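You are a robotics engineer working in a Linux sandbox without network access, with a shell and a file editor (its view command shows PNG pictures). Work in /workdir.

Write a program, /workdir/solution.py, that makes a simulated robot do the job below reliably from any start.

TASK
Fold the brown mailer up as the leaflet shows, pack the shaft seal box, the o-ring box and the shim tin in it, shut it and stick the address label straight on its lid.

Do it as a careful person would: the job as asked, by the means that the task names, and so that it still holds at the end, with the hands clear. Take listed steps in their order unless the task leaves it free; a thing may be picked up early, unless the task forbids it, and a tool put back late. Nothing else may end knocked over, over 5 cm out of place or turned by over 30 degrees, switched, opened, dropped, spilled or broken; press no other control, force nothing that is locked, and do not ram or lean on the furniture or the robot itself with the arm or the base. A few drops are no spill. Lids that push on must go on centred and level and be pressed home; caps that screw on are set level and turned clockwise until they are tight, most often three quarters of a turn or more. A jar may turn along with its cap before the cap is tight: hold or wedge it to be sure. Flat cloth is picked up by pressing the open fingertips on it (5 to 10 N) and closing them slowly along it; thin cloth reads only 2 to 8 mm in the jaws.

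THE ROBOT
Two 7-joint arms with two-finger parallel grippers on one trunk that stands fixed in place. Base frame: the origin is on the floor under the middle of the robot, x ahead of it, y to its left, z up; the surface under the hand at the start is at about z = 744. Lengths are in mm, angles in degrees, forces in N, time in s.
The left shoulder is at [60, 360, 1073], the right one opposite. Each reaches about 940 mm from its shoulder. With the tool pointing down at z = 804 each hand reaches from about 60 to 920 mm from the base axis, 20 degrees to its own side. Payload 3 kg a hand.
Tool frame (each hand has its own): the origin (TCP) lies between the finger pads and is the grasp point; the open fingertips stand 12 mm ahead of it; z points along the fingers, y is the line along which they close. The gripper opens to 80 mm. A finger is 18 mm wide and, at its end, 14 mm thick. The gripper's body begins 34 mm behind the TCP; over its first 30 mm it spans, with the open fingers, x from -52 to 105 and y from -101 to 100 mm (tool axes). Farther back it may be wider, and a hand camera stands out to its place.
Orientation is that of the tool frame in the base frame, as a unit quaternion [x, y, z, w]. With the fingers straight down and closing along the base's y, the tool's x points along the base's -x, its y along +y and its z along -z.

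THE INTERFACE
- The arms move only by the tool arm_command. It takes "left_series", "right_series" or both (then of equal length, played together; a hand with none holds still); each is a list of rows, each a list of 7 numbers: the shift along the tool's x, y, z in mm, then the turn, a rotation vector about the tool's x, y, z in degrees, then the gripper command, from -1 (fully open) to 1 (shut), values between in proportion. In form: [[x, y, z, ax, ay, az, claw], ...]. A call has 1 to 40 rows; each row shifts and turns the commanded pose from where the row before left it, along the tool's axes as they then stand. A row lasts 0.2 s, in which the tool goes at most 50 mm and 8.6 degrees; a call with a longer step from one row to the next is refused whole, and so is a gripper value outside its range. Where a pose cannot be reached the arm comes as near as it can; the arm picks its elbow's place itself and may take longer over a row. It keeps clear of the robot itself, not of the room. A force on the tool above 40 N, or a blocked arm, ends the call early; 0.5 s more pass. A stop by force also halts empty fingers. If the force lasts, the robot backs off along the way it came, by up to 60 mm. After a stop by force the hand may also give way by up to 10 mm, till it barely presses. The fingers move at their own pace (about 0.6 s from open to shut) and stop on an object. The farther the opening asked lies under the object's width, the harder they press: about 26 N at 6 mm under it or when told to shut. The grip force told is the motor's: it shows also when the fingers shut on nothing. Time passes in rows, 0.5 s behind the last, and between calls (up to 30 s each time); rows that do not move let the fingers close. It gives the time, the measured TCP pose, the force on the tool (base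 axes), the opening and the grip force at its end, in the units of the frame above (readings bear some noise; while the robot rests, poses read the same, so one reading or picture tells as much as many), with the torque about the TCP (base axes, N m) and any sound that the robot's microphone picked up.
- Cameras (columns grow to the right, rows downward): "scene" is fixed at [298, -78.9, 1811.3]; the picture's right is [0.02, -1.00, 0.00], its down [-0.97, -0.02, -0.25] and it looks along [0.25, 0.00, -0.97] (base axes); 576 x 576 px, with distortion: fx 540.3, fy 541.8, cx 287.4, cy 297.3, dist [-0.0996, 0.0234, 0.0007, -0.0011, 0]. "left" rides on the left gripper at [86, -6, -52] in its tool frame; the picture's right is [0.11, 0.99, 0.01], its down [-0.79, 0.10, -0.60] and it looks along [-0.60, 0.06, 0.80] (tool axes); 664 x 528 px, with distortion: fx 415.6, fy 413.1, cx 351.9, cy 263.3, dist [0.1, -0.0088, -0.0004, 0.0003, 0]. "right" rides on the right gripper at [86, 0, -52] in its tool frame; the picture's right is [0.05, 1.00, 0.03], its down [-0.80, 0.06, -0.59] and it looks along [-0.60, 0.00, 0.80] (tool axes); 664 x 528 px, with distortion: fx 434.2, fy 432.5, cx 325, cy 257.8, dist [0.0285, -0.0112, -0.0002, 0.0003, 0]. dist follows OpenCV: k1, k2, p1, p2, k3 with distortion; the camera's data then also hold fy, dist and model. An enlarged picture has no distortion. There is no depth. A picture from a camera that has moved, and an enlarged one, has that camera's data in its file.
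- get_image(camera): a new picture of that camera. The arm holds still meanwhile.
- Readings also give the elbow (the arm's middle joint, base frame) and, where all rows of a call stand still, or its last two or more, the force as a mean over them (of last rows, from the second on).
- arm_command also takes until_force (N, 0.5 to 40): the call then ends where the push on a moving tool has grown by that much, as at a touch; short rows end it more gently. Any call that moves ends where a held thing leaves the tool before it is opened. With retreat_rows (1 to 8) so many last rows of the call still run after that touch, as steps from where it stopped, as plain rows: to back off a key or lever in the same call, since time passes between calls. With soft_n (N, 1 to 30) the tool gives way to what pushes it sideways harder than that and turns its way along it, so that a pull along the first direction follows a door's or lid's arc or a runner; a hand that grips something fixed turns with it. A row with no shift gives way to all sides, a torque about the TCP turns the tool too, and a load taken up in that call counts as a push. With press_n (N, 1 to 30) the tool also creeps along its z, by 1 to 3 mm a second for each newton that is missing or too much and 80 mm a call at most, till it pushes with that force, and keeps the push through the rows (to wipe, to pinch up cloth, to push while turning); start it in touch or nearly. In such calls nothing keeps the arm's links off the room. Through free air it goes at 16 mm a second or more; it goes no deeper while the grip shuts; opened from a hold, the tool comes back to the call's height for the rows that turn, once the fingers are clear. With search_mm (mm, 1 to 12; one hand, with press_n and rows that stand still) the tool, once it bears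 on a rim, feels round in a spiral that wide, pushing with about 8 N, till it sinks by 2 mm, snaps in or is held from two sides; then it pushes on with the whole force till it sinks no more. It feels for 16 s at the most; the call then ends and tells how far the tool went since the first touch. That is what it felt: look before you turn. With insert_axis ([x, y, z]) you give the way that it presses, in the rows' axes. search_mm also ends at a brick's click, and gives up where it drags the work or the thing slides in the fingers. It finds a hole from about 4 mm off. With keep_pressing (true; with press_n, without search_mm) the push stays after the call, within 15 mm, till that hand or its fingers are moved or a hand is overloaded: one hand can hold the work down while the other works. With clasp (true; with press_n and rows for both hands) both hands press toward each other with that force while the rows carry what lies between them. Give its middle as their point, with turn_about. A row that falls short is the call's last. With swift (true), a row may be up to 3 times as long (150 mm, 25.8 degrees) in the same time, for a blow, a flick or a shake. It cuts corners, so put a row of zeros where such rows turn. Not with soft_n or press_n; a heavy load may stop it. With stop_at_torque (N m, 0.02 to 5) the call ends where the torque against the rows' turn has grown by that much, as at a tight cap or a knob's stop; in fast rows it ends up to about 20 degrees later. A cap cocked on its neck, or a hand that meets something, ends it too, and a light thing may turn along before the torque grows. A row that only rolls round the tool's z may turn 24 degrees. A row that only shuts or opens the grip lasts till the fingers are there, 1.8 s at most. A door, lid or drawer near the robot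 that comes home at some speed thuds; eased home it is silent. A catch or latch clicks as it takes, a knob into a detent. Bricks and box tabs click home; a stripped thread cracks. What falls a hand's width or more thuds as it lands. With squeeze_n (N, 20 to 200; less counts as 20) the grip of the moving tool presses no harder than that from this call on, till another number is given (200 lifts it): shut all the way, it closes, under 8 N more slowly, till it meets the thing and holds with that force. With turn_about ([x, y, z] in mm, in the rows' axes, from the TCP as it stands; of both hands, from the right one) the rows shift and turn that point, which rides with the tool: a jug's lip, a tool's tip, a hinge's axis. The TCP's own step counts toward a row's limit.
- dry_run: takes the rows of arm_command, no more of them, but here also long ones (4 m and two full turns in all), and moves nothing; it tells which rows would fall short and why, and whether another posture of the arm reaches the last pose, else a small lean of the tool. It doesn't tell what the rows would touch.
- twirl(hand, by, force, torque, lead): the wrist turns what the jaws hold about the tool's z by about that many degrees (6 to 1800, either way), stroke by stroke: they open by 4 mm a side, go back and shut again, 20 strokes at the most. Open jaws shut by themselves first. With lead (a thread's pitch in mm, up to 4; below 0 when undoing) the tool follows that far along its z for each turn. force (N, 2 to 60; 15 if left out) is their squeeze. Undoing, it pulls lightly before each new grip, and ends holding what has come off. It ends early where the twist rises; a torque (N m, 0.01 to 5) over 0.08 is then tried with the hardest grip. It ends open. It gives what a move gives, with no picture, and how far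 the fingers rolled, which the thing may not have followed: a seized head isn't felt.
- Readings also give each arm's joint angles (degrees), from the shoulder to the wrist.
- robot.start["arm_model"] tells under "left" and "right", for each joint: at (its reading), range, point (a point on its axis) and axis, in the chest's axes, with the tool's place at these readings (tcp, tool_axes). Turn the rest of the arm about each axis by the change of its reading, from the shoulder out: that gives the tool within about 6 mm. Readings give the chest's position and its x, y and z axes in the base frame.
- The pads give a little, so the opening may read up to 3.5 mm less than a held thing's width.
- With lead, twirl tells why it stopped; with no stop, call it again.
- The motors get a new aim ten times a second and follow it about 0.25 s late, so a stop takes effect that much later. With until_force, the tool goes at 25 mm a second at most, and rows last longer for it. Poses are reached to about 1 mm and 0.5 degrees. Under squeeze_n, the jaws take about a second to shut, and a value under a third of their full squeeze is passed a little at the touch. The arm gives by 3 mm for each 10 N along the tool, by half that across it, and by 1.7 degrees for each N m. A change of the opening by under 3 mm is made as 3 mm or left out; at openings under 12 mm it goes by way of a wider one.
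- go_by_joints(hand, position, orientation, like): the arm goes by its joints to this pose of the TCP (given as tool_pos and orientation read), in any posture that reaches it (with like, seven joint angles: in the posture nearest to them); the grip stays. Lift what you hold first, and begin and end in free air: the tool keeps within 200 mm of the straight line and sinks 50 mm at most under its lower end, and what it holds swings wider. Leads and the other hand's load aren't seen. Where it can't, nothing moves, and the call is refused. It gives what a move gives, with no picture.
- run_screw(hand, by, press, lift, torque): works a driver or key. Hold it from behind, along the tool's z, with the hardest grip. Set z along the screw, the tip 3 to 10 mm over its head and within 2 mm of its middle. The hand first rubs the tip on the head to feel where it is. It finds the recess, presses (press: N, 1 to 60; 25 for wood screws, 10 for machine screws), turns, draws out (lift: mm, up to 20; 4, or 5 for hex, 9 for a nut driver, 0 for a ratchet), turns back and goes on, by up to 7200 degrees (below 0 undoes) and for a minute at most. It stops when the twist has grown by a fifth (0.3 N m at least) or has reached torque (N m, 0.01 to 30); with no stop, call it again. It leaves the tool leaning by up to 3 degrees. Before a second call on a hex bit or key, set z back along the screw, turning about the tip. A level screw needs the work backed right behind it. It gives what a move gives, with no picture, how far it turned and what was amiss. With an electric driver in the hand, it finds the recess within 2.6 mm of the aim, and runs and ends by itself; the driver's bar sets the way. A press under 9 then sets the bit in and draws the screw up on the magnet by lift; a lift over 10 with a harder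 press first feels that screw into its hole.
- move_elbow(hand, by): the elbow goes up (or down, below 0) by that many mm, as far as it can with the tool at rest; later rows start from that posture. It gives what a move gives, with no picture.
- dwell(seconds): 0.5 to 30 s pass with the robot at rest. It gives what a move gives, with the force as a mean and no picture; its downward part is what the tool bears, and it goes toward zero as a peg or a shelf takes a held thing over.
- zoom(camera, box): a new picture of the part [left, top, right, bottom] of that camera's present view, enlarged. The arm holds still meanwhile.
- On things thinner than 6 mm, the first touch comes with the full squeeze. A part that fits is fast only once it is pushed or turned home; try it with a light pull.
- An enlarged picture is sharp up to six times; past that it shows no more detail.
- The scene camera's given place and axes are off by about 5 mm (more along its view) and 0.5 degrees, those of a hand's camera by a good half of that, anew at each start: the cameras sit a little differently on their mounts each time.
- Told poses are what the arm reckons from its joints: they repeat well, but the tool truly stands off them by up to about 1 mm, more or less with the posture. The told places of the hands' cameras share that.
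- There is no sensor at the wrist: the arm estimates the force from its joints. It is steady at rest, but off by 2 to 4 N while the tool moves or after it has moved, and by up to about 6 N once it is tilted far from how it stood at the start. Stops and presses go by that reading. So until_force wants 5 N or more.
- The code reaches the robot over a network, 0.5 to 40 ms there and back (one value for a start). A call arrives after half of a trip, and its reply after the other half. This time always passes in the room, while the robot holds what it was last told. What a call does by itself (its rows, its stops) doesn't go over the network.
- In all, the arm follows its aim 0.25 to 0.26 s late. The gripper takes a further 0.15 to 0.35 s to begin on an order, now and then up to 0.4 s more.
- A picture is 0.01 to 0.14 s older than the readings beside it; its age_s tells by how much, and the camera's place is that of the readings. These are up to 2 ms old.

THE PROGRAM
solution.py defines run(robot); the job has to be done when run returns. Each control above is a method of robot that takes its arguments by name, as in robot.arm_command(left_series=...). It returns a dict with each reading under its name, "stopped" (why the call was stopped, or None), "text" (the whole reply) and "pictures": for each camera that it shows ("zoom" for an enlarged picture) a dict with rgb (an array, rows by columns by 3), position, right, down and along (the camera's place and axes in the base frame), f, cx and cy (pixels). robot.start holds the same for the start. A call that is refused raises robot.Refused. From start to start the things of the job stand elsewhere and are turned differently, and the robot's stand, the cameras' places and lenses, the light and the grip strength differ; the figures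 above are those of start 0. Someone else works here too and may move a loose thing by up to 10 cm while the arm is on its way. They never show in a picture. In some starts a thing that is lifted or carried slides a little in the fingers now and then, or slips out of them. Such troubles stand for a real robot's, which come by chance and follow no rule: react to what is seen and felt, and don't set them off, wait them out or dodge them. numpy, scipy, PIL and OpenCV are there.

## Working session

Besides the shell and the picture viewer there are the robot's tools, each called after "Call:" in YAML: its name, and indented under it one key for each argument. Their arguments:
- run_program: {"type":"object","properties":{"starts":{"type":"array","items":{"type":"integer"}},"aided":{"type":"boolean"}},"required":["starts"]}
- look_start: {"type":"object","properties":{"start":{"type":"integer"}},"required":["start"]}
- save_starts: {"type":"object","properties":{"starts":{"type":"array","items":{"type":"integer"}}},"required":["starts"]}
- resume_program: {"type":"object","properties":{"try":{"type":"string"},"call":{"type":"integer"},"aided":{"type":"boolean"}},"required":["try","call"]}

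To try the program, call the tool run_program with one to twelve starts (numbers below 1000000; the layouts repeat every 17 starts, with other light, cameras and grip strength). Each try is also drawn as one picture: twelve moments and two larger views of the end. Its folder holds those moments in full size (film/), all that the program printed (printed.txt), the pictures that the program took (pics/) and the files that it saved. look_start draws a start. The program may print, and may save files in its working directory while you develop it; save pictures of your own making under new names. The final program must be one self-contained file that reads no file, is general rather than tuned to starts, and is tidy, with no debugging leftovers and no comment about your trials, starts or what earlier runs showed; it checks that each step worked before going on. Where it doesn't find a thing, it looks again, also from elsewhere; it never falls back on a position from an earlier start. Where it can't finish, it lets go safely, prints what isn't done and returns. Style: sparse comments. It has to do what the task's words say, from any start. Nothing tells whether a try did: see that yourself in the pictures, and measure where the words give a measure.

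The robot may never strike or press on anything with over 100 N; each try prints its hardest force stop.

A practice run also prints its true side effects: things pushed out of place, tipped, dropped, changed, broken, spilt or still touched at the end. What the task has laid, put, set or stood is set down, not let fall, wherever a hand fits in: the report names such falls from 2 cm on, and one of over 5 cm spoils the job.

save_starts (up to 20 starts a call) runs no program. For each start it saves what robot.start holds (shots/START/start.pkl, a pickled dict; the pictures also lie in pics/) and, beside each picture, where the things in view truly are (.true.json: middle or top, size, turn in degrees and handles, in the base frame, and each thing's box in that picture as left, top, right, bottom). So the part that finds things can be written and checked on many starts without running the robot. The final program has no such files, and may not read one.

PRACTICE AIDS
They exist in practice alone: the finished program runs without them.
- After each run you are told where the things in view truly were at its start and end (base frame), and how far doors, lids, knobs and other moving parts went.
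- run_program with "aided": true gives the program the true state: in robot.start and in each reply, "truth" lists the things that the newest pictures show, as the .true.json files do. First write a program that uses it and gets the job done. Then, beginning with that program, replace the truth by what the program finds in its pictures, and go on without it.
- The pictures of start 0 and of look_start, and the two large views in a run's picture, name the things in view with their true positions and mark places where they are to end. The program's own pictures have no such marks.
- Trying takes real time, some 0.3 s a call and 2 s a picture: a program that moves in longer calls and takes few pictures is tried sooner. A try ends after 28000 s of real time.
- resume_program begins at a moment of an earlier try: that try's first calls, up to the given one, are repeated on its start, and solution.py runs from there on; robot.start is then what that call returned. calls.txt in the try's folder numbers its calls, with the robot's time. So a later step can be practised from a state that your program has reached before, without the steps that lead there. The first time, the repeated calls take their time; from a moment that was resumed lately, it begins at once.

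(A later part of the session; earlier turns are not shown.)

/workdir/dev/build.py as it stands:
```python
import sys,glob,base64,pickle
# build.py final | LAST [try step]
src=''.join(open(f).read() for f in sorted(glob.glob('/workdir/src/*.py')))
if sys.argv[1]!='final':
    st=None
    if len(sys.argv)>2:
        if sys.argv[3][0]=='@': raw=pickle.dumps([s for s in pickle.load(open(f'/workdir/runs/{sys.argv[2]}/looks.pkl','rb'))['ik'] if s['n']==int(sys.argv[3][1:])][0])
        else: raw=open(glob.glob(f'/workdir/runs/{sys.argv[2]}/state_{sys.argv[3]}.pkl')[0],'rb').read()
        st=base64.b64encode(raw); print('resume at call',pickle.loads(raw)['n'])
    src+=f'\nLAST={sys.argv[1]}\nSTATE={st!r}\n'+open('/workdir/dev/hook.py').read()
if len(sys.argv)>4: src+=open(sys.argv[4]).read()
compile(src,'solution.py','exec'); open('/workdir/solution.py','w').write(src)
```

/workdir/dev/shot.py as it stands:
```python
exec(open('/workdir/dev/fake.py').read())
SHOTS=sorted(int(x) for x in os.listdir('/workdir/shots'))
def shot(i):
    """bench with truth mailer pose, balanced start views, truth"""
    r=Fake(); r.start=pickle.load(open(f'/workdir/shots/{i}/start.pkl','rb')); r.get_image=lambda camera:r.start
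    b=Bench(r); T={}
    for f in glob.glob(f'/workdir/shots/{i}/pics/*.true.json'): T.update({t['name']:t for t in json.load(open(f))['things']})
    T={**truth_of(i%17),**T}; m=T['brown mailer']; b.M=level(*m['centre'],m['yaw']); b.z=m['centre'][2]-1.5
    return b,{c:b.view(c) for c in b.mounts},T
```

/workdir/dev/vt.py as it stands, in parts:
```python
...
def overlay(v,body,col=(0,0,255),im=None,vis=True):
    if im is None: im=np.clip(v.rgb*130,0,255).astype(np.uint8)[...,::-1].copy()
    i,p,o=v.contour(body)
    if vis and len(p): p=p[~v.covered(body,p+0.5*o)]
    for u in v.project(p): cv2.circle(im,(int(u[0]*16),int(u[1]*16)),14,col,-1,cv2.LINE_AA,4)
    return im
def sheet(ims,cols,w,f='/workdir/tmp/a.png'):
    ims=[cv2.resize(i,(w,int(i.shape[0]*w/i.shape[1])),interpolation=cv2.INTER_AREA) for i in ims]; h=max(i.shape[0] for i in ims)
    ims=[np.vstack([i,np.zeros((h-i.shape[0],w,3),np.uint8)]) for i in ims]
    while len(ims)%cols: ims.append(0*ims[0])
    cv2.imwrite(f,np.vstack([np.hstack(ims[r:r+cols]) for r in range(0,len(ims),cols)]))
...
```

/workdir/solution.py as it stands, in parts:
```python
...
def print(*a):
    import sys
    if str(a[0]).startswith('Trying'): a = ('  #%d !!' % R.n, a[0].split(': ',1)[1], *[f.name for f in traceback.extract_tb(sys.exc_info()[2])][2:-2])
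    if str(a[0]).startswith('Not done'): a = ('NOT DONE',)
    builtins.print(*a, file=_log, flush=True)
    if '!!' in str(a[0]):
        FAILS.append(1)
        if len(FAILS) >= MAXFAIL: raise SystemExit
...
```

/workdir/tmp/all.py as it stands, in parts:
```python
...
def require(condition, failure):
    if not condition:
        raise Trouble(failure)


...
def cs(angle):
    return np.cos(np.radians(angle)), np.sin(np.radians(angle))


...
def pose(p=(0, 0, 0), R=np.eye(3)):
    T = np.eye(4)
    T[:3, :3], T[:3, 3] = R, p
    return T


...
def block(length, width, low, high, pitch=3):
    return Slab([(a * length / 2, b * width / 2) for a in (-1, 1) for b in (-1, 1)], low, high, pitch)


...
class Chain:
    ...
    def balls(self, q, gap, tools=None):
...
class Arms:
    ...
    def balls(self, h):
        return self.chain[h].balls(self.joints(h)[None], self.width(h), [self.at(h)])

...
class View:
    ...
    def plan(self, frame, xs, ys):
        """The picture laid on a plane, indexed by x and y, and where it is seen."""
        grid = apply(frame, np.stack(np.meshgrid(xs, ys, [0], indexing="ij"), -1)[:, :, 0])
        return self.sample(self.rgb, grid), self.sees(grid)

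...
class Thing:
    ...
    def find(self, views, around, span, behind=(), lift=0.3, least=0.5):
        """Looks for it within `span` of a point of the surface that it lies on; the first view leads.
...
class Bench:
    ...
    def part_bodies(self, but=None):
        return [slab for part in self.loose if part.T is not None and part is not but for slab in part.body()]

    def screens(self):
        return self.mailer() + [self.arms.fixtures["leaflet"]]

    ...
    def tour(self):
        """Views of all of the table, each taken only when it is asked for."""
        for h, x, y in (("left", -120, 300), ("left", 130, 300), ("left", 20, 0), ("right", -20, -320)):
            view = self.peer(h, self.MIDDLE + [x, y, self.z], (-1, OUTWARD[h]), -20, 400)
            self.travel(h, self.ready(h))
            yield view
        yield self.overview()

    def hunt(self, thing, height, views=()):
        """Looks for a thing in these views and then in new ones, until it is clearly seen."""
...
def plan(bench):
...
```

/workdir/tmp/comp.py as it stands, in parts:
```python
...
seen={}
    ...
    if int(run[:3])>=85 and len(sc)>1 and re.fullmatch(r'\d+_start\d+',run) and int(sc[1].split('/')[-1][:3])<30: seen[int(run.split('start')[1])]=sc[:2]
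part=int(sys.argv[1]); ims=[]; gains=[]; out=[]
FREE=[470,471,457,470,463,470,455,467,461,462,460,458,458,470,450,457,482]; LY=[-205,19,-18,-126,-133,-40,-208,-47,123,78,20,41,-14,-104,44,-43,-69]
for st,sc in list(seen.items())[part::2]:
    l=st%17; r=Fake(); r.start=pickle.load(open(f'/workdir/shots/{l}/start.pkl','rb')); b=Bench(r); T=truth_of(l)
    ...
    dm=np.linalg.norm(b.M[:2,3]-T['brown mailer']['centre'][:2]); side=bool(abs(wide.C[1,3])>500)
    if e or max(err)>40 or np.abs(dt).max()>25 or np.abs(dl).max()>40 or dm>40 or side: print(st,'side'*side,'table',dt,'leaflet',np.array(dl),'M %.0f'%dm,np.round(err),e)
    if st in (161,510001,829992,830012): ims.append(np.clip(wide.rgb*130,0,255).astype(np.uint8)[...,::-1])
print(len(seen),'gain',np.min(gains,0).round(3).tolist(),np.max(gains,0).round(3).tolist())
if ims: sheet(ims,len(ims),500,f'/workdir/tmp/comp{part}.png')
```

```bash
cd /workdir && python3 - <<'EOF'
s=open('tmp/comp.py').read()
s=s.replace("for st,sc in list(seen.items())[part::2]:","for st,sc in [(k,seen[k]) for k in (4045,830012,139,122,126,207)]:").replace("if st in (161,510001,829992,830012): ims.append(np.clip(wide.rgb*130,0,255).astype(np.uint8)[...,::-1])","ims.append(overlay(wide,[b.arms.fixtures['leaflet']]+b.part_bodies()+([b.arms.fixtures['label']] if 'label' in b.arms.fixtures else [])+[(block(1,800,0,1),b.table@pose(200*Y))],vis=False))").replace("sheet(ims,len(ims),500","sheet(ims,3,576")
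s=s.replace("    e=''\n","    e=''\n    if part: wide.fill=lambda o:None\n").replace("or side:","or 1:")
open('tmp/comp2.py','w').write(s)
EOF
export OMP_NUM_THREADS=1; (python3 -u tmp/comp2.py 0 > tmp/o1 2>&1 & python3 -u tmp/comp2.py 1 > tmp/o2 2>&1; wait); cat tmp/o1; echo NOFILL; cat tmp/o2; ls -d runs/*start4045*
```

```text
4045  table [247.5 160.9] leaflet [215.4 287.1 -54. ] M 10 [ 9.  7.  7. 11.] 
830012 side table [2. 2.] leaflet [  20.6 -130.6  -62. ] M 19 [ 15.  16.  16. 319.] 
139 side table [-16. -16.] leaflet [ 2.7 17.6 10. ] M 21 [ 21.  24. 372.  17.] 
122 side table [-0. -0.] leaflet [ 8.7 21.6 18. ] M 17 [ 23.  97. 124.   8.] 
126  table [2. 2.] leaflet [ 1.6  8.6 -6. ] M 7 [ 7.  7. -1. -1.] the shim tin is not found
207 side table [-8. -8.] leaflet [2. 2. 2.] M 8 [-1 -1 -1 -1] the shaft seal box is not found
128 gain [0.996999979019165, 0.996999979019165, 0.996999979019165] [1.3009999990463257, 1.2940000295639038, 1.3359999656677246]
NOFILL
4045  table [247.5 160.9] leaflet [215.4 287.1 -54. ] M 10 [ 9.  7.  7. 11.] 
830012 the blank is not found
139 side table [-16. -16.] leaflet [ 2.7 17.6 10. ] M 21 [ 21.  24. 372.  17.] 
122 side table [-0. -0.] leaflet [ 8.7 21.6 18. ] M 17 [ 23.  97. 124.   8.] 
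126  table [2. 2.] leaflet [ 1.6  8.6 -6. ] M 7 [ 7.  7. -1. -1.] the shim tin is not found
207 side table [-8. -8.] leaflet [2. 2. 2.] M 8 [-1 -1 -1 -1] the shaft seal box is not found
128 gain [0.996999979019165, 0.996999979019165, 0.996999979019165] [1.3009999990463257, 1.2940000295639038, 1.3359999656677246]
runs/105_start4045
```

View /workdir/tmp/comp0.png

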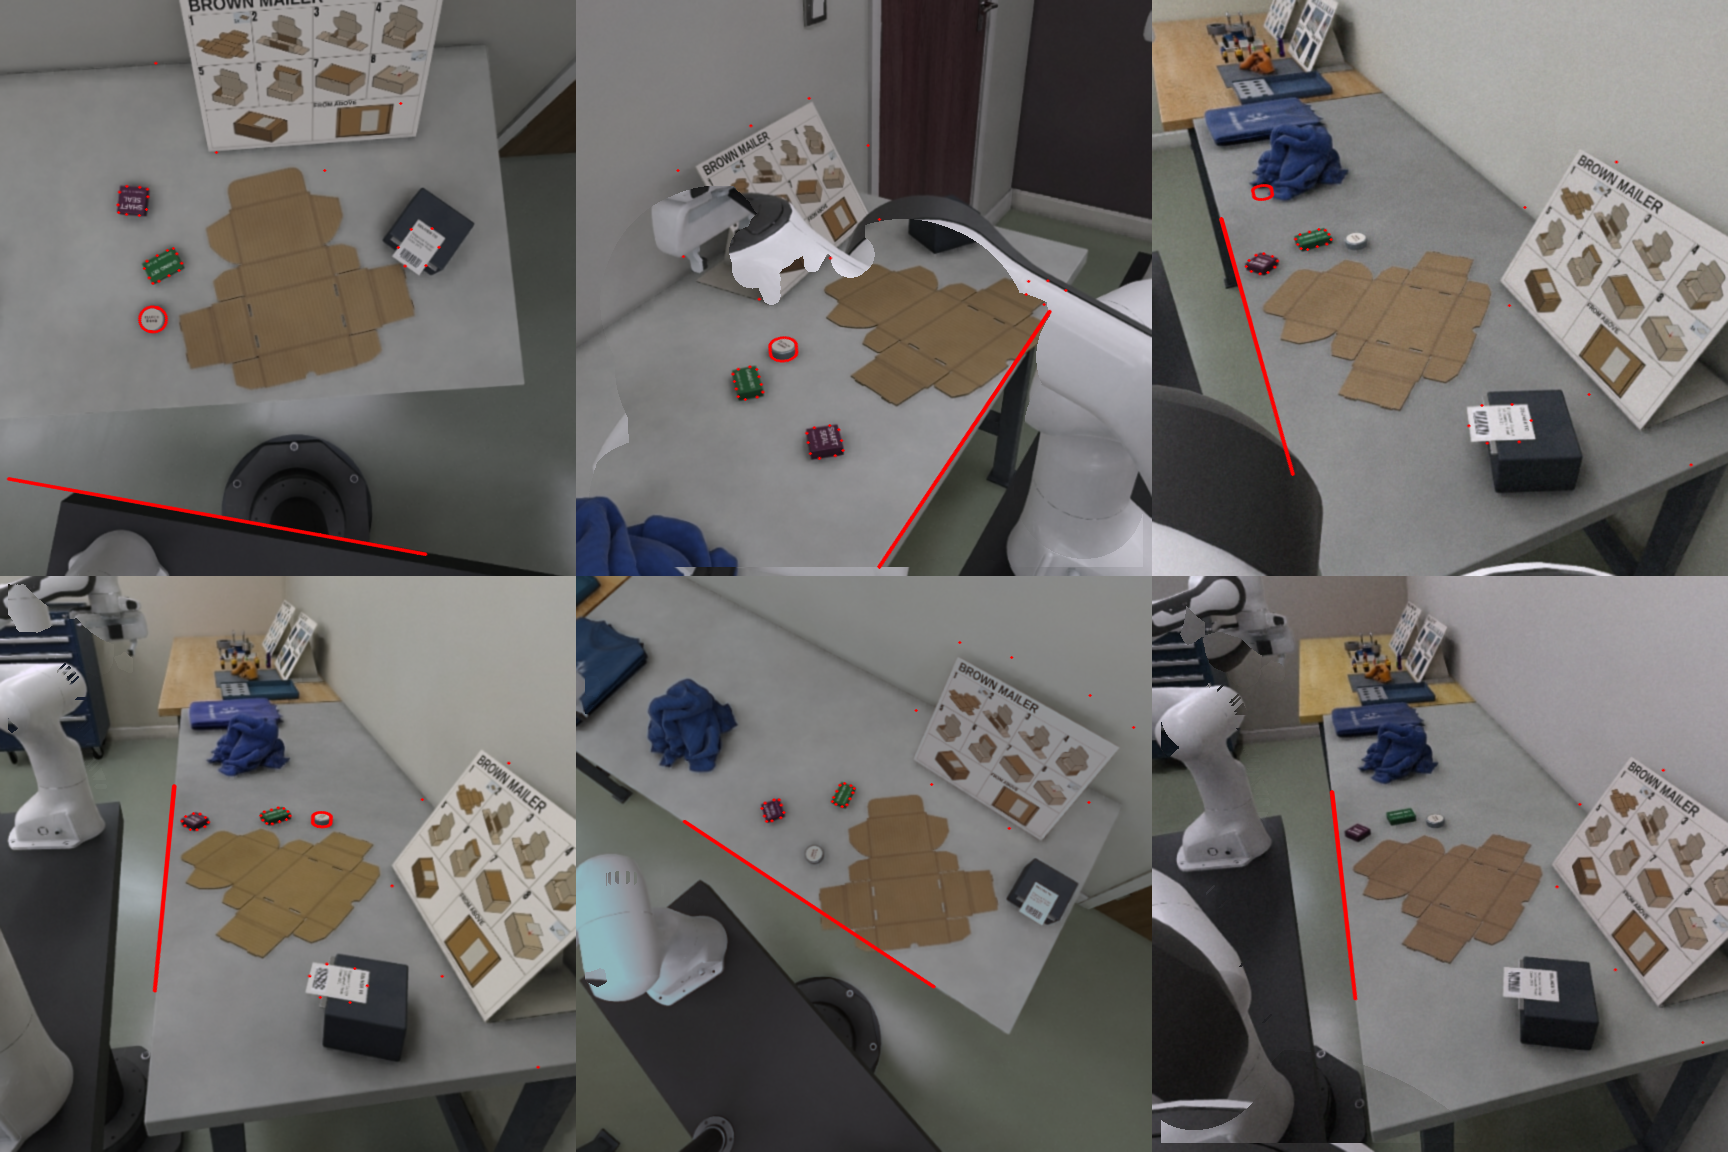

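```bash
cd /workdir && dev/ed <<'EOF'
@@@
        """Takes what the robot hides here from another view of the same fixed camera."""
===
        """Takes what lies behind or near the robot from another view of the same fixed camera."""
@@@
cv2.DIST_L2, 3).clip(max=12)
===
cv2.DIST_L2, 3).clip(max=70)
@@@
ys * cs(yaw)[1]) > 190
===
ys * cs(yaw)[1]) > 215  # beyond the robot's stand
@@@
        """Looks for a thing in these views and then in new ones, until it is clearly seen."""
        middle, best = self.MIDDLE + (self.z + height) * Z, 0
        for view in itertools.chain(views, self.tour()):
            best = thing.find([view], middle, self.SPAN, self.screens(), least=max(best, 0.5)) or best
            if best > 0.75:
                break
        require(best, f"the {thing.name} is not found")
===
        """Looks for a thing in these views and then in new ones, until it is clearly seen; gives the best view."""
        middle, best, found = self.MIDDLE + (self.z + height) * Z, 0.5, None
        for view in itertools.chain(views, self.tour()):
            if share := thing.find([view], middle, self.SPAN, self.screens(), least=best):
                best, found = share, view
            if best > 0.75:
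                break
        require(found, f"the {thing.name} is not found")
        return found
@@@
        self.hunt(self.label, 75, [wide])
        ends = [wide.plan(self.label.T,
===
        view = self.hunt(self.label, 75, [wide])
        ends = [view.plan(self.label.T,
EOF
sed -i "s/for k in (4045,830012,139,122,126,207)/for k in (4045,830012,139,161,510001,829992)/; s/^part=int/_f=Thing.find\ndef _g(t,*a,**k):\n    r=_f(t,*a,**k); print('  ',t.name,round(float(r),2),end=''); return r\nThing.find=_g\npart=int/" tmp/comp2.py
export OMP_NUM_THREADS=1; python3 -u tmp/comp2.py 0
```

```text
   shaft seal box 1.0   o-ring box 1.0   shim tin 1.0   address label 1.04045  table [-8.9 -5.4] leaflet [ 5.  -6.5 -6. ] M 10 [ 9.  7.  7. 11.] 
   shaft seal box 1.0   o-ring box 1.0   shim tin 1.0   address label 0.85830012 side table [2. 2.] leaflet [  20.6 -130.6  -62. ] M 19 [15. 16. 16. 24.] 
   shaft seal box 0.9   o-ring box 1.0   shim tin 0.61   shim tin 0.0   address label 1.0139 side table [-16. -16.] leaflet [ 2.7 17.6 10. ] M 21 [ 21.  24. 372.  17.] 
   shaft seal box 1.0   o-ring box 1.0   shim tin 1.0   address label 1.0161 side table [-19.8 -12.8] leaflet [6.2 3.5 2. ] M 26 [24. 21. 22. 28.] 
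   shaft seal box 0.99   o-ring box 1.0   shim tin 0.83   address label 0.77510001 side table [-26. -26.] leaflet [14.4 53.8 10. ] M 57 [65. 69. 61. 41.] 
   shaft seal box 1.0   o-ring box 1.0   shim tin 1.0   address label 1.0829992 side table [4. 4.] leaflet [20.9 52.4 26. ] M 36 [49. 54. 45. 19.] 
128 gain [1.0190000534057617, 1.0190000534057617, 1.0190000534057617] [1.3009999990463257, 1.2940000295639038, 1.3359999656677246]
```

View /workdir/tmp/comp0.png

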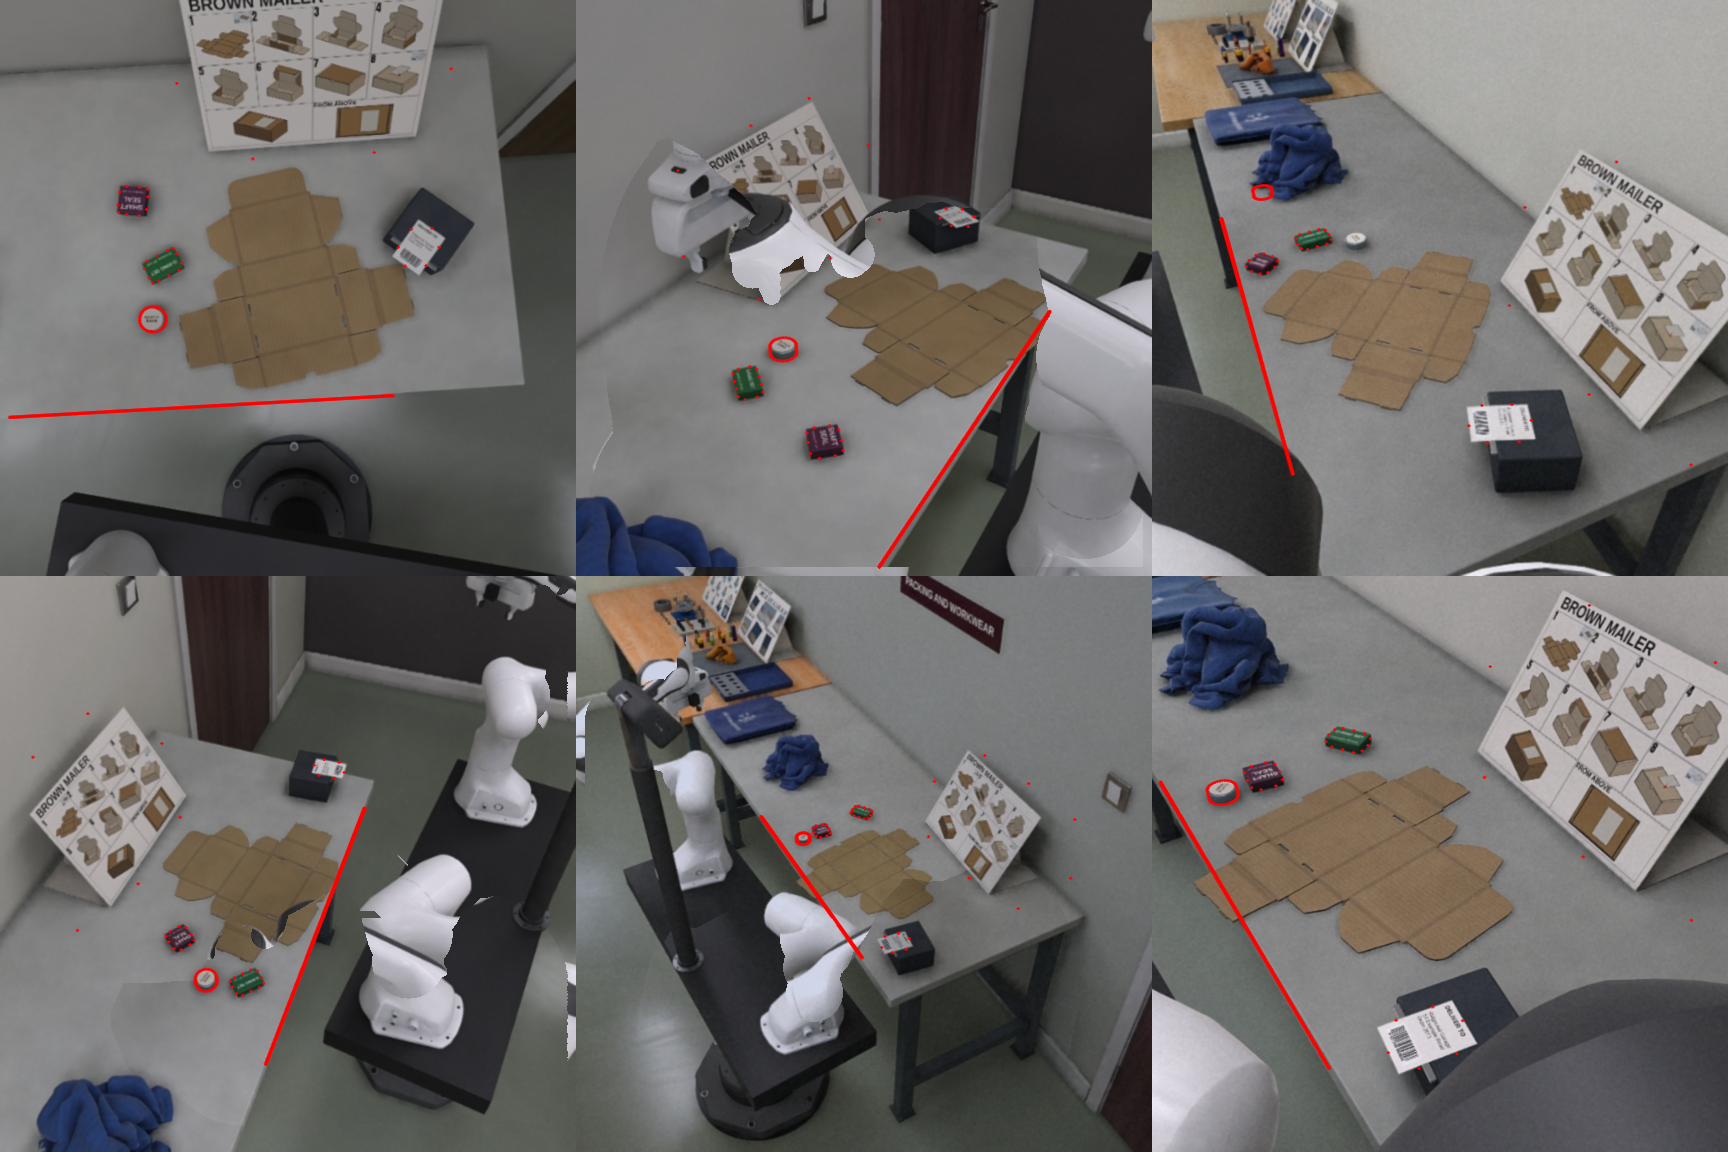

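```bash
cd /workdir && dev/ed <<'EOF'
@@@
    def sees(self, points):
===
    def sees(self, points, margin=3):
@@@
(balls[:, 3] + 3) ** 2
===
(balls[:, 3] + margin) ** 2
@@@
        here, there = (cv2.distanceTransform(view.sees(points).astype(np.uint8), cv2.DIST_L2, 3).clip(max=70)
                       for view in (self, other))
===
        here, there = (sum(view.sees(points, margin) for margin in (3, 20, 55)) for view in (self, other))
EOF
export OMP_NUM_THREADS=1; time python3 -u tmp/comp2.py 0
```

```text
   shaft seal box 1.0   o-ring box 1.0   shim tin 1.0   address label 1.04045  table [-8.9 -5.4] leaflet [ 5.  -6.5 -6. ] M 10 [ 9.  7.  7. 11.] 
   shaft seal box 1.0   o-ring box 1.0   shim tin 1.0   address label 0.84830012 side table [2. 2.] leaflet [  20.6 -130.6  -62. ] M 19 [15. 16. 16. 24.] 
   shaft seal box 0.69   shaft seal box 0.0   o-ring box 1.0   shim tin 0.56   shim tin 0.0   address label 1.0139 side table [-16. -16.] leaflet [ 1.4 17.6 10. ] M 21 [22. 24. 19. 17.] 
   shaft seal box 1.0   o-ring box 1.0   shim tin 1.0   address label 1.0161 side table [-19.8 -12.8] leaflet [6.2 3.5 2. ] M 26 [24. 21. 22. 28.] 
   shaft seal box 0.99   o-ring box 1.0   shim tin 0.83   address label 0.76510001 side table [-26. -26.] leaflet [13.9 53.8 10. ] M 57 [65. 69. 61. 41.] 
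   shaft seal box 1.0   o-ring box 1.0   shim tin 1.0   address label 1.0829992 side table [4. 4.] leaflet [20.9 52.4 26. ] M 36 [49. 54. 45. 19.] 
128 gain [1.0190000534057617, 1.0190000534057617, 1.0190000534057617] [1.3009999990463257, 1.2940000295639038, 1.3359999656677246]
real	0m24.314s
user	0m21.397s
sys	0m2.433s
```

View /workdir/tmp/comp0.png

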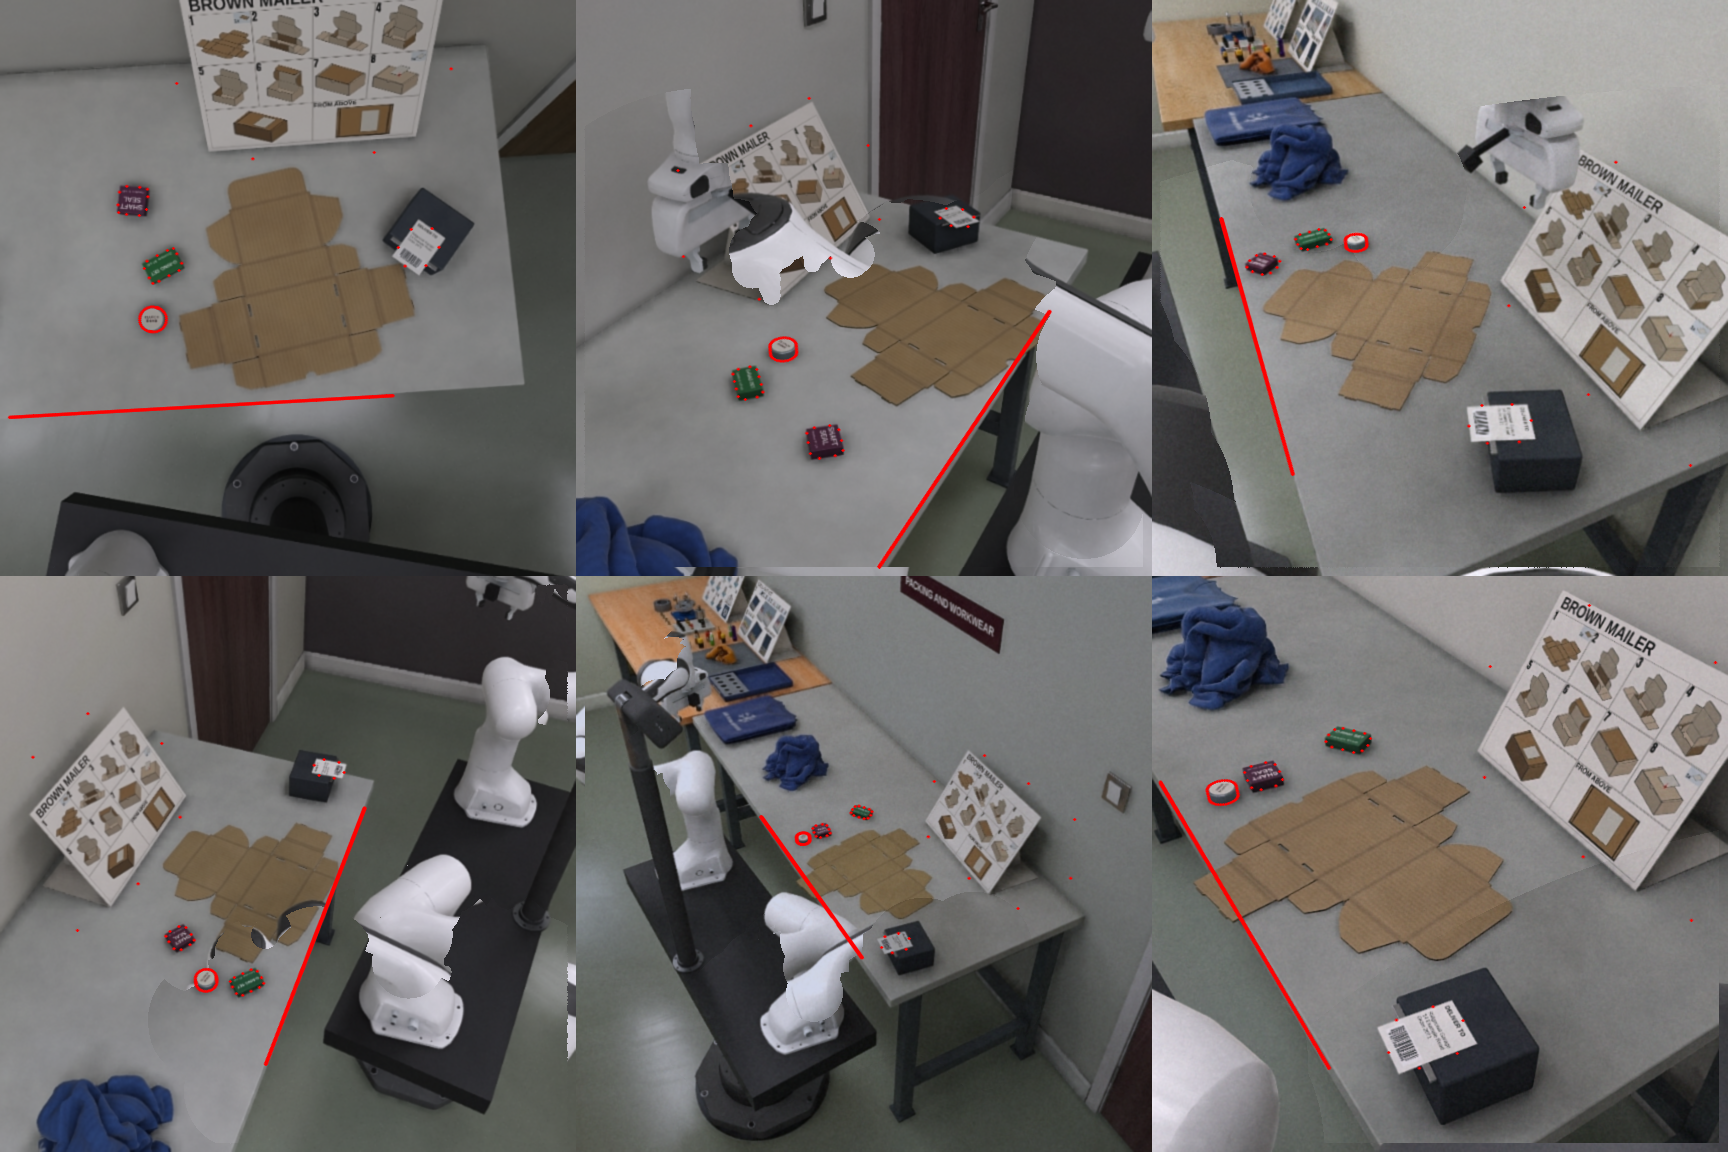

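```bash
cd /workdir && python3 dev/build.py final && awk 'length>120' solution.py | wc -l && python3 -c "import solution; print('ok')" && python3 dev/build.py 13 && echo built
```

```text
0
ok
built
```

Call:
run_program:
  starts: [830012,1092,1038,1039,1024,1058,1000,1015,1055,700004,700007,1080]
  aided: true

```text
start 830012: the program ran to its end; ended at 1042 s after 644 calls; force stops 12, the hardest at 49 N; side effects: none; picture: runs/122_start830012/film.png
truly, at the start (base frame, mm): brown mailer middle [380.0, -17.0, 735.0], turned -104.0 degrees; shaft seal box middle [433.0, 347.0, 743.0], turned 133.0 degrees; brown mailer inside top [384.0, -18.0, 737.0], turned -104.0 degrees; o-ring box middle [620.0, 299.0, 742.0], turned 139.0 degrees; shim tin middle [624.0, 193.0, 743.0], turned 170.0 degrees; address label middle [526.0, -319.0, 809.0], turned -120.0 degrees; mailer leaflet middle [840.0, -123.0, 866.0], turned -86.0 degrees; brown mailer tuck flap middle [637.0, -81.0, 735.0], turned to -0.0 degrees (shut 90.0, open 0.0); brown mailer right lid wing middle [529.0, -163.0, 735.0], turned to 0.0 degrees (shut 90.0, open 0.0); brown mailer lid middle [554.0, -60.0, 735.0], turned to -0.0 degrees (shut 90.0, open 0.0); label feeder middle [562.0, -340.0, 771.0], turned -120.0 degrees; brown mailer left inner wall middle [427.0, 171.0, 735.0], turned to 0.0 degrees (shut 90.0, open 0.0); brown mailer left lid wing middle [580.0, 42.0, 735.0], turned to 0.0 degrees (shut 90.0, open 0.0); brown mailer back wall middle [468.0, -39.0, 735.0], turned to -0.0 degrees (shut 90.0, open 0.0); brown mailer right back ear middle [438.0, -151.0, 735.0], turned to 0.0 degrees (shut 90.0, open 0.0); brown mailer left wall top middle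 [418.0, 138.0, 735.0], turned to 0.0 degrees (shut 90.0, open 0.0)
truly, at the end (base frame, mm): brown mailer middle [468.0, 218.0, 735.0], turned -121.0 degrees; address label middle [523.0, -321.0, 809.0], turned -120.0 degrees; brown mailer left wall top middle [515.0, 295.0, 799.0], turned to 81.4 degrees (shut 90.0, open 0.0); brown mailer left front ear middle [486.0, 312.0, 766.0], turned to 89.5 degrees (shut 90.0, open 0.0); brown mailer left outer wall middle [516.0, 298.0, 767.0], turned to 89.6 degrees (shut 90.0, open 0.0); brown mailer left lid wing middle [511.0, 288.0, 773.0], turned to 89.8 degrees (shut 90.0, open 0.0); brown mailer right wall top middle [421.0, 141.0, 799.0], turned to 82.5 degrees (shut 90.0, open 0.0); brown mailer left inner wall middle [513.0, 292.0, 768.0], turned to 97.9 degrees (shut 90.0, open 0.0); blue work t-shirt middle [490.0, 707.0, 775.0], its own corners (two of the hem, then the upper outer ends) [[356.0, 704.0, 735.0], [497.0, 724.0, 735.0], [395.0, 605.0, 737.0], [409.0, 763.0, 735.0]], the middle of its top edge [622.0, 678.0, 742.0], 13% lying open; brown mailer right outer wall middle [419.0, 138.0, 767.0], turned to 89.6 degrees (shut 90.0, open 0.0); brown mailer lid middle [468.0, 218.0, 796.0], turned to 91.1 degrees (shut 90.0, open 0.0); brown mailer right lid wing middle [425.0, 148.0, 773.0], turned to 89.1 degrees (shut 90.0, open 0.0); brown mailer right inner wall middle [423.0, 144.0, 768.0], turned to 96.8 degrees (shut 90.0, open 0.0); brown mailer front wall middle [417.0, 249.0, 766.0], turned to 89.2 degrees (shut 90.0, open 0.0); brown mailer tuck flap middle [420.0, 248.0, 766.0], turned to 88.5 degrees (shut 90.0, open 0.0); label feeder middle [558.0, -342.0, 771.0], turned -120.0 degrees
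truly, parts that move: brown mailer tuck flap turns from 90 (shut) to 0 (open) degrees: -0 at the start, -0 to 133.4 on the way, 88.5 at the end; brown mailer right lid wing turns from 90 (shut) to 0 (open) degrees: 0 at the start, 0 to 147.3 on the way, 89.1 at the end; brown mailer lid turns from 90 (shut) to 0 (open) degrees: -0 at the start, -116 to 91.1 on the way, 91.1 at the end; brown mailer left inner wall turns from 90 (shut) to 0 (open) degrees: 0 at the start, 0 to 110.1 on the way, 97.9 at the end; brown mailer left lid wing turns from 90 (shut) to 0 (open) degrees: 0 at the start, -0.1 to 155.2 on the way, 89.8 at the end; brown mailer back wall turns from 90 (shut) to 0 (open) degrees: -0 at the start, -0.1 to 148.4 on the way, 91.2 at the end; brown mailer right back ear turns from 90 (shut) to 0 (open) degrees: 0 at the start, -28.7 to 150.9 on the way, 89.5 at the end; brown mailer left wall top turns from 90 (shut) to 0 (open) degrees: 0 at the start, 0 to 81.4 on the way, 81.4 at the end

start 1092: the program ran to its end; ended at 1004 s after 649 calls; force stops 0; side effects: none; picture: runs/122_start1092/film.png
truly, at the start (base frame, mm): brown mailer middle [380.0, -17.0, 735.0], turned -104.0 degrees; shaft seal box middle [433.0, 348.0, 743.0], turned 133.0 degrees; brown mailer inside top [384.0, -18.0, 737.0], turned -104.0 degrees; o-ring box middle [620.0, 299.0, 742.0], turned 139.0 degrees; shim tin middle [624.0, 193.0, 743.0], turned 170.0 degrees; address label middle [527.0, -319.0, 809.0], turned -120.0 degrees; mailer leaflet middle [840.0, -123.0, 866.0], turned -86.0 degrees; brown mailer tuck flap middle [637.0, -81.0, 735.0], turned to -0.0 degrees (shut 90.0, open 0.0); brown mailer right lid wing middle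 [529.0, -162.0, 735.0], turned to 0.0 degrees (shut 90.0, open 0.0); brown mailer lid middle [554.0, -60.0, 735.0], turned to -0.0 degrees (shut 90.0, open 0.0); label feeder middle [562.0, -339.0, 771.0], turned -120.0 degrees; brown mailer back wall middle [468.0, -39.0, 735.0], turned to -0.0 degrees (shut 90.0, open 0.0); brown mailer left lid wing middle [580.0, 42.0, 735.0], turned to 0.0 degrees (shut 90.0, open 0.0); brown mailer right back ear middle [438.0, -151.0, 735.0], turned to 0.0 degrees (shut 90.0, open 0.0); brown mailer left inner wall middle [427.0, 172.0, 735.0], turned to 0.0 degrees (shut 90.0, open 0.0); brown mailer left back ear middle [494.0, 74.0, 735.0], turned to 0.0 degrees (shut 90.0, open 0.0)
truly, at the end (base frame, mm): brown mailer middle [498.0, -51.0, 735.0], turned -107.0 degrees; address label middle [491.0, -70.0, 798.0], turned -106.0 degrees; label feeder middle [562.0, -340.0, 771.0], turned -120.0 degrees; brown mailer left wall top middle [524.0, 35.0, 799.0], turned to 81.2 degrees (shut 90.0, open 0.0); brown mailer right wall top middle [472.0, -138.0, 799.0], turned to 83.0 degrees (shut 90.0, open 0.0); brown mailer left outer wall middle [525.0, 38.0, 767.0], turned to 89.6 degrees (shut 90.0, open 0.0); brown mailer left lid wing middle [523.0, 27.0, 773.0], turned to 89.3 degrees (shut 90.0, open 0.0); brown mailer left inner wall middle [523.0, 32.0, 768.0], turned to 98.1 degrees (shut 90.0, open 0.0); brown mailer right outer wall middle [471.0, -141.0, 767.0], turned to 89.6 degrees (shut 90.0, open 0.0); brown mailer right lid wing middle [475.0, -130.0, 773.0], turned to 89.1 degrees (shut 90.0, open 0.0); brown mailer right inner wall middle [473.0, -134.0, 768.0], turned to 96.3 degrees (shut 90.0, open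 0.0); brown mailer lid middle [499.0, -51.0, 796.0], turned to 91.3 degrees (shut 90.0, open 0.0); brown mailer front wall middle [441.0, -34.0, 766.0], turned to 89.4 degrees (shut 90.0, open 0.0); brown mailer tuck flap middle [444.0, -35.0, 766.0], turned to 88.3 degrees (shut 90.0, open 0.0); brown mailer back wall middle [554.0, -68.0, 767.0], turned to 91.0 degrees (shut 90.0, open 0.0)
truly, parts that move: brown mailer tuck flap turns from 90 (shut) to 0 (open) degrees: -0 at the start, -0.2 to 133.4 on the way, 88.3 at the end; brown mailer right lid wing turns from 90 (shut) to 0 (open) degrees: 0 at the start, 0 to 148.8 on the way, 89.1 at the end; brown mailer lid turns from 90 (shut) to 0 (open) degrees: -0 at the start, -116.2 to 91.5 on the way, 91.3 at the end; brown mailer back wall turns from 90 (shut) to 0 (open) degrees: -0 at the start, -0.1 to 149.5 on the way, 91 at the end; brown mailer left lid wing turns from 90 (shut) to 0 (open) degrees: 0 at the start, -0.4 to 155.4 on the way, 89.3 at the end; brown mailer right back ear turns from 90 (shut) to 0 (open) degrees: 0 at the start, -33.2 to 150 on the way, 89.5 at the end; brown mailer left inner wall turns from 90 (shut) to 0 (open) degrees: 0 at the start, 0 to 109.4 on the way, 98.1 at the end; brown mailer left back ear turns from 90 (shut) to 0 (open) degrees: 0 at the start, -33.2 to 154.6 on the way, 89.5 at the end

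start 1038: the program ran to its end; ended at 1029 s after 665 calls; force stops 0; side effects: none; picture: runs/122_start1038/film.png
truly, at the start (base frame, mm): brown mailer middle [491.0, 109.0, 738.0], turned -174.0 degrees; shaft seal box middle [460.0, 314.0, 746.0], turned 170.0 degrees; brown mailer inside top [492.0, 105.0, 740.0], turned -174.0 degrees; o-ring box middle [638.0, 330.0, 746.0], turned -61.0 degrees; shim tin middle [386.0, 312.0, 746.0], turned -145.0 degrees; address label middle [342.0, -312.0, 812.0], turned -103.0 degrees; brown mailer left lid wing middle [615.0, -59.0, 738.0], turned to 0.0 degrees (shut 90.0, open 0.0); mailer leaflet middle [875.0, -53.0, 870.0], turned -98.0 degrees; brown mailer left back ear middle [616.0, 33.0, 738.0], turned to 0.0 degrees (shut 90.0, open 0.0); brown mailer lid middle [511.0, -70.0, 738.0], turned to -0.0 degrees (shut 90.0, open 0.0); brown mailer left wall top middle [650.0, 126.0, 738.0], turned to 0.0 degrees (shut 90.0, open 0.0); brown mailer left outer wall middle [615.0, 122.0, 738.0], turned to -0.0 degrees (shut 90.0, open 0.0); brown mailer back wall middle [501.0, 19.0, 738.0], turned to -0.0 degrees (shut 90.0, open 0.0); brown mailer left inner wall middle [684.0, 130.0, 738.0], turned to 0.0 degrees (shut 90.0, open 0.0); brown mailer tuck flap middle [520.0, -154.0, 738.0], turned to -0.0 degrees (shut 90.0, open 0.0); brown mailer right front ear middle [366.0, 185.0, 738.0], turned to -0.0 degrees (shut 90.0, open 0.0)
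truly, at the end (base frame, mm): brown mailer middle [524.0, -48.0, 738.0], turned -106.0 degrees; address label middle [518.0, -67.0, 801.0], turned -106.0 degrees; label feeder middle [382.0, -321.0, 774.0], turned -103.0 degrees; brown mailer left wall top middle [549.0, 38.0, 802.0], turned to 89.2 degrees (shut 90.0, open 0.0); brown mailer right wall top middle [499.0, -135.0, 802.0], turned to 79.7 degrees (shut 90.0, open 0.0); brown mailer left outer wall middle [550.0, 41.0, 770.0], turned to 89.6 degrees (shut 90.0, open 0.0); brown mailer left lid wing middle [548.0, 31.0, 776.0], turned to 89.1 degrees (shut 90.0, open 0.0); brown mailer left inner wall middle [548.0, 35.0, 771.0], turned to 90.2 degrees (shut 90.0, open 0.0); brown mailer right outer wall middle [499.0, -138.0, 770.0], turned to 89.6 degrees (shut 90.0, open 0.0); brown mailer right lid wing middle [503.0, -127.0, 776.0], turned to 91.2 degrees (shut 90.0, open 0.0); brown mailer right inner wall middle [501.0, -131.0, 772.0], turned to 99.5 degrees (shut 90.0, open 0.0); brown mailer lid middle [525.0, -49.0, 799.0], turned to 91.2 degrees (shut 90.0, open 0.0); brown mailer front wall middle [467.0, -32.0, 770.0], turned to 89.3 degrees (shut 90.0, open 0.0); brown mailer tuck flap middle [470.0, -33.0, 769.0], turned to 88.3 degrees (shut 90.0, open 0.0); brown mailer back wall middle [581.0, -65.0, 770.0], turned to 91.1 degrees (shut 90.0, open 0.0)
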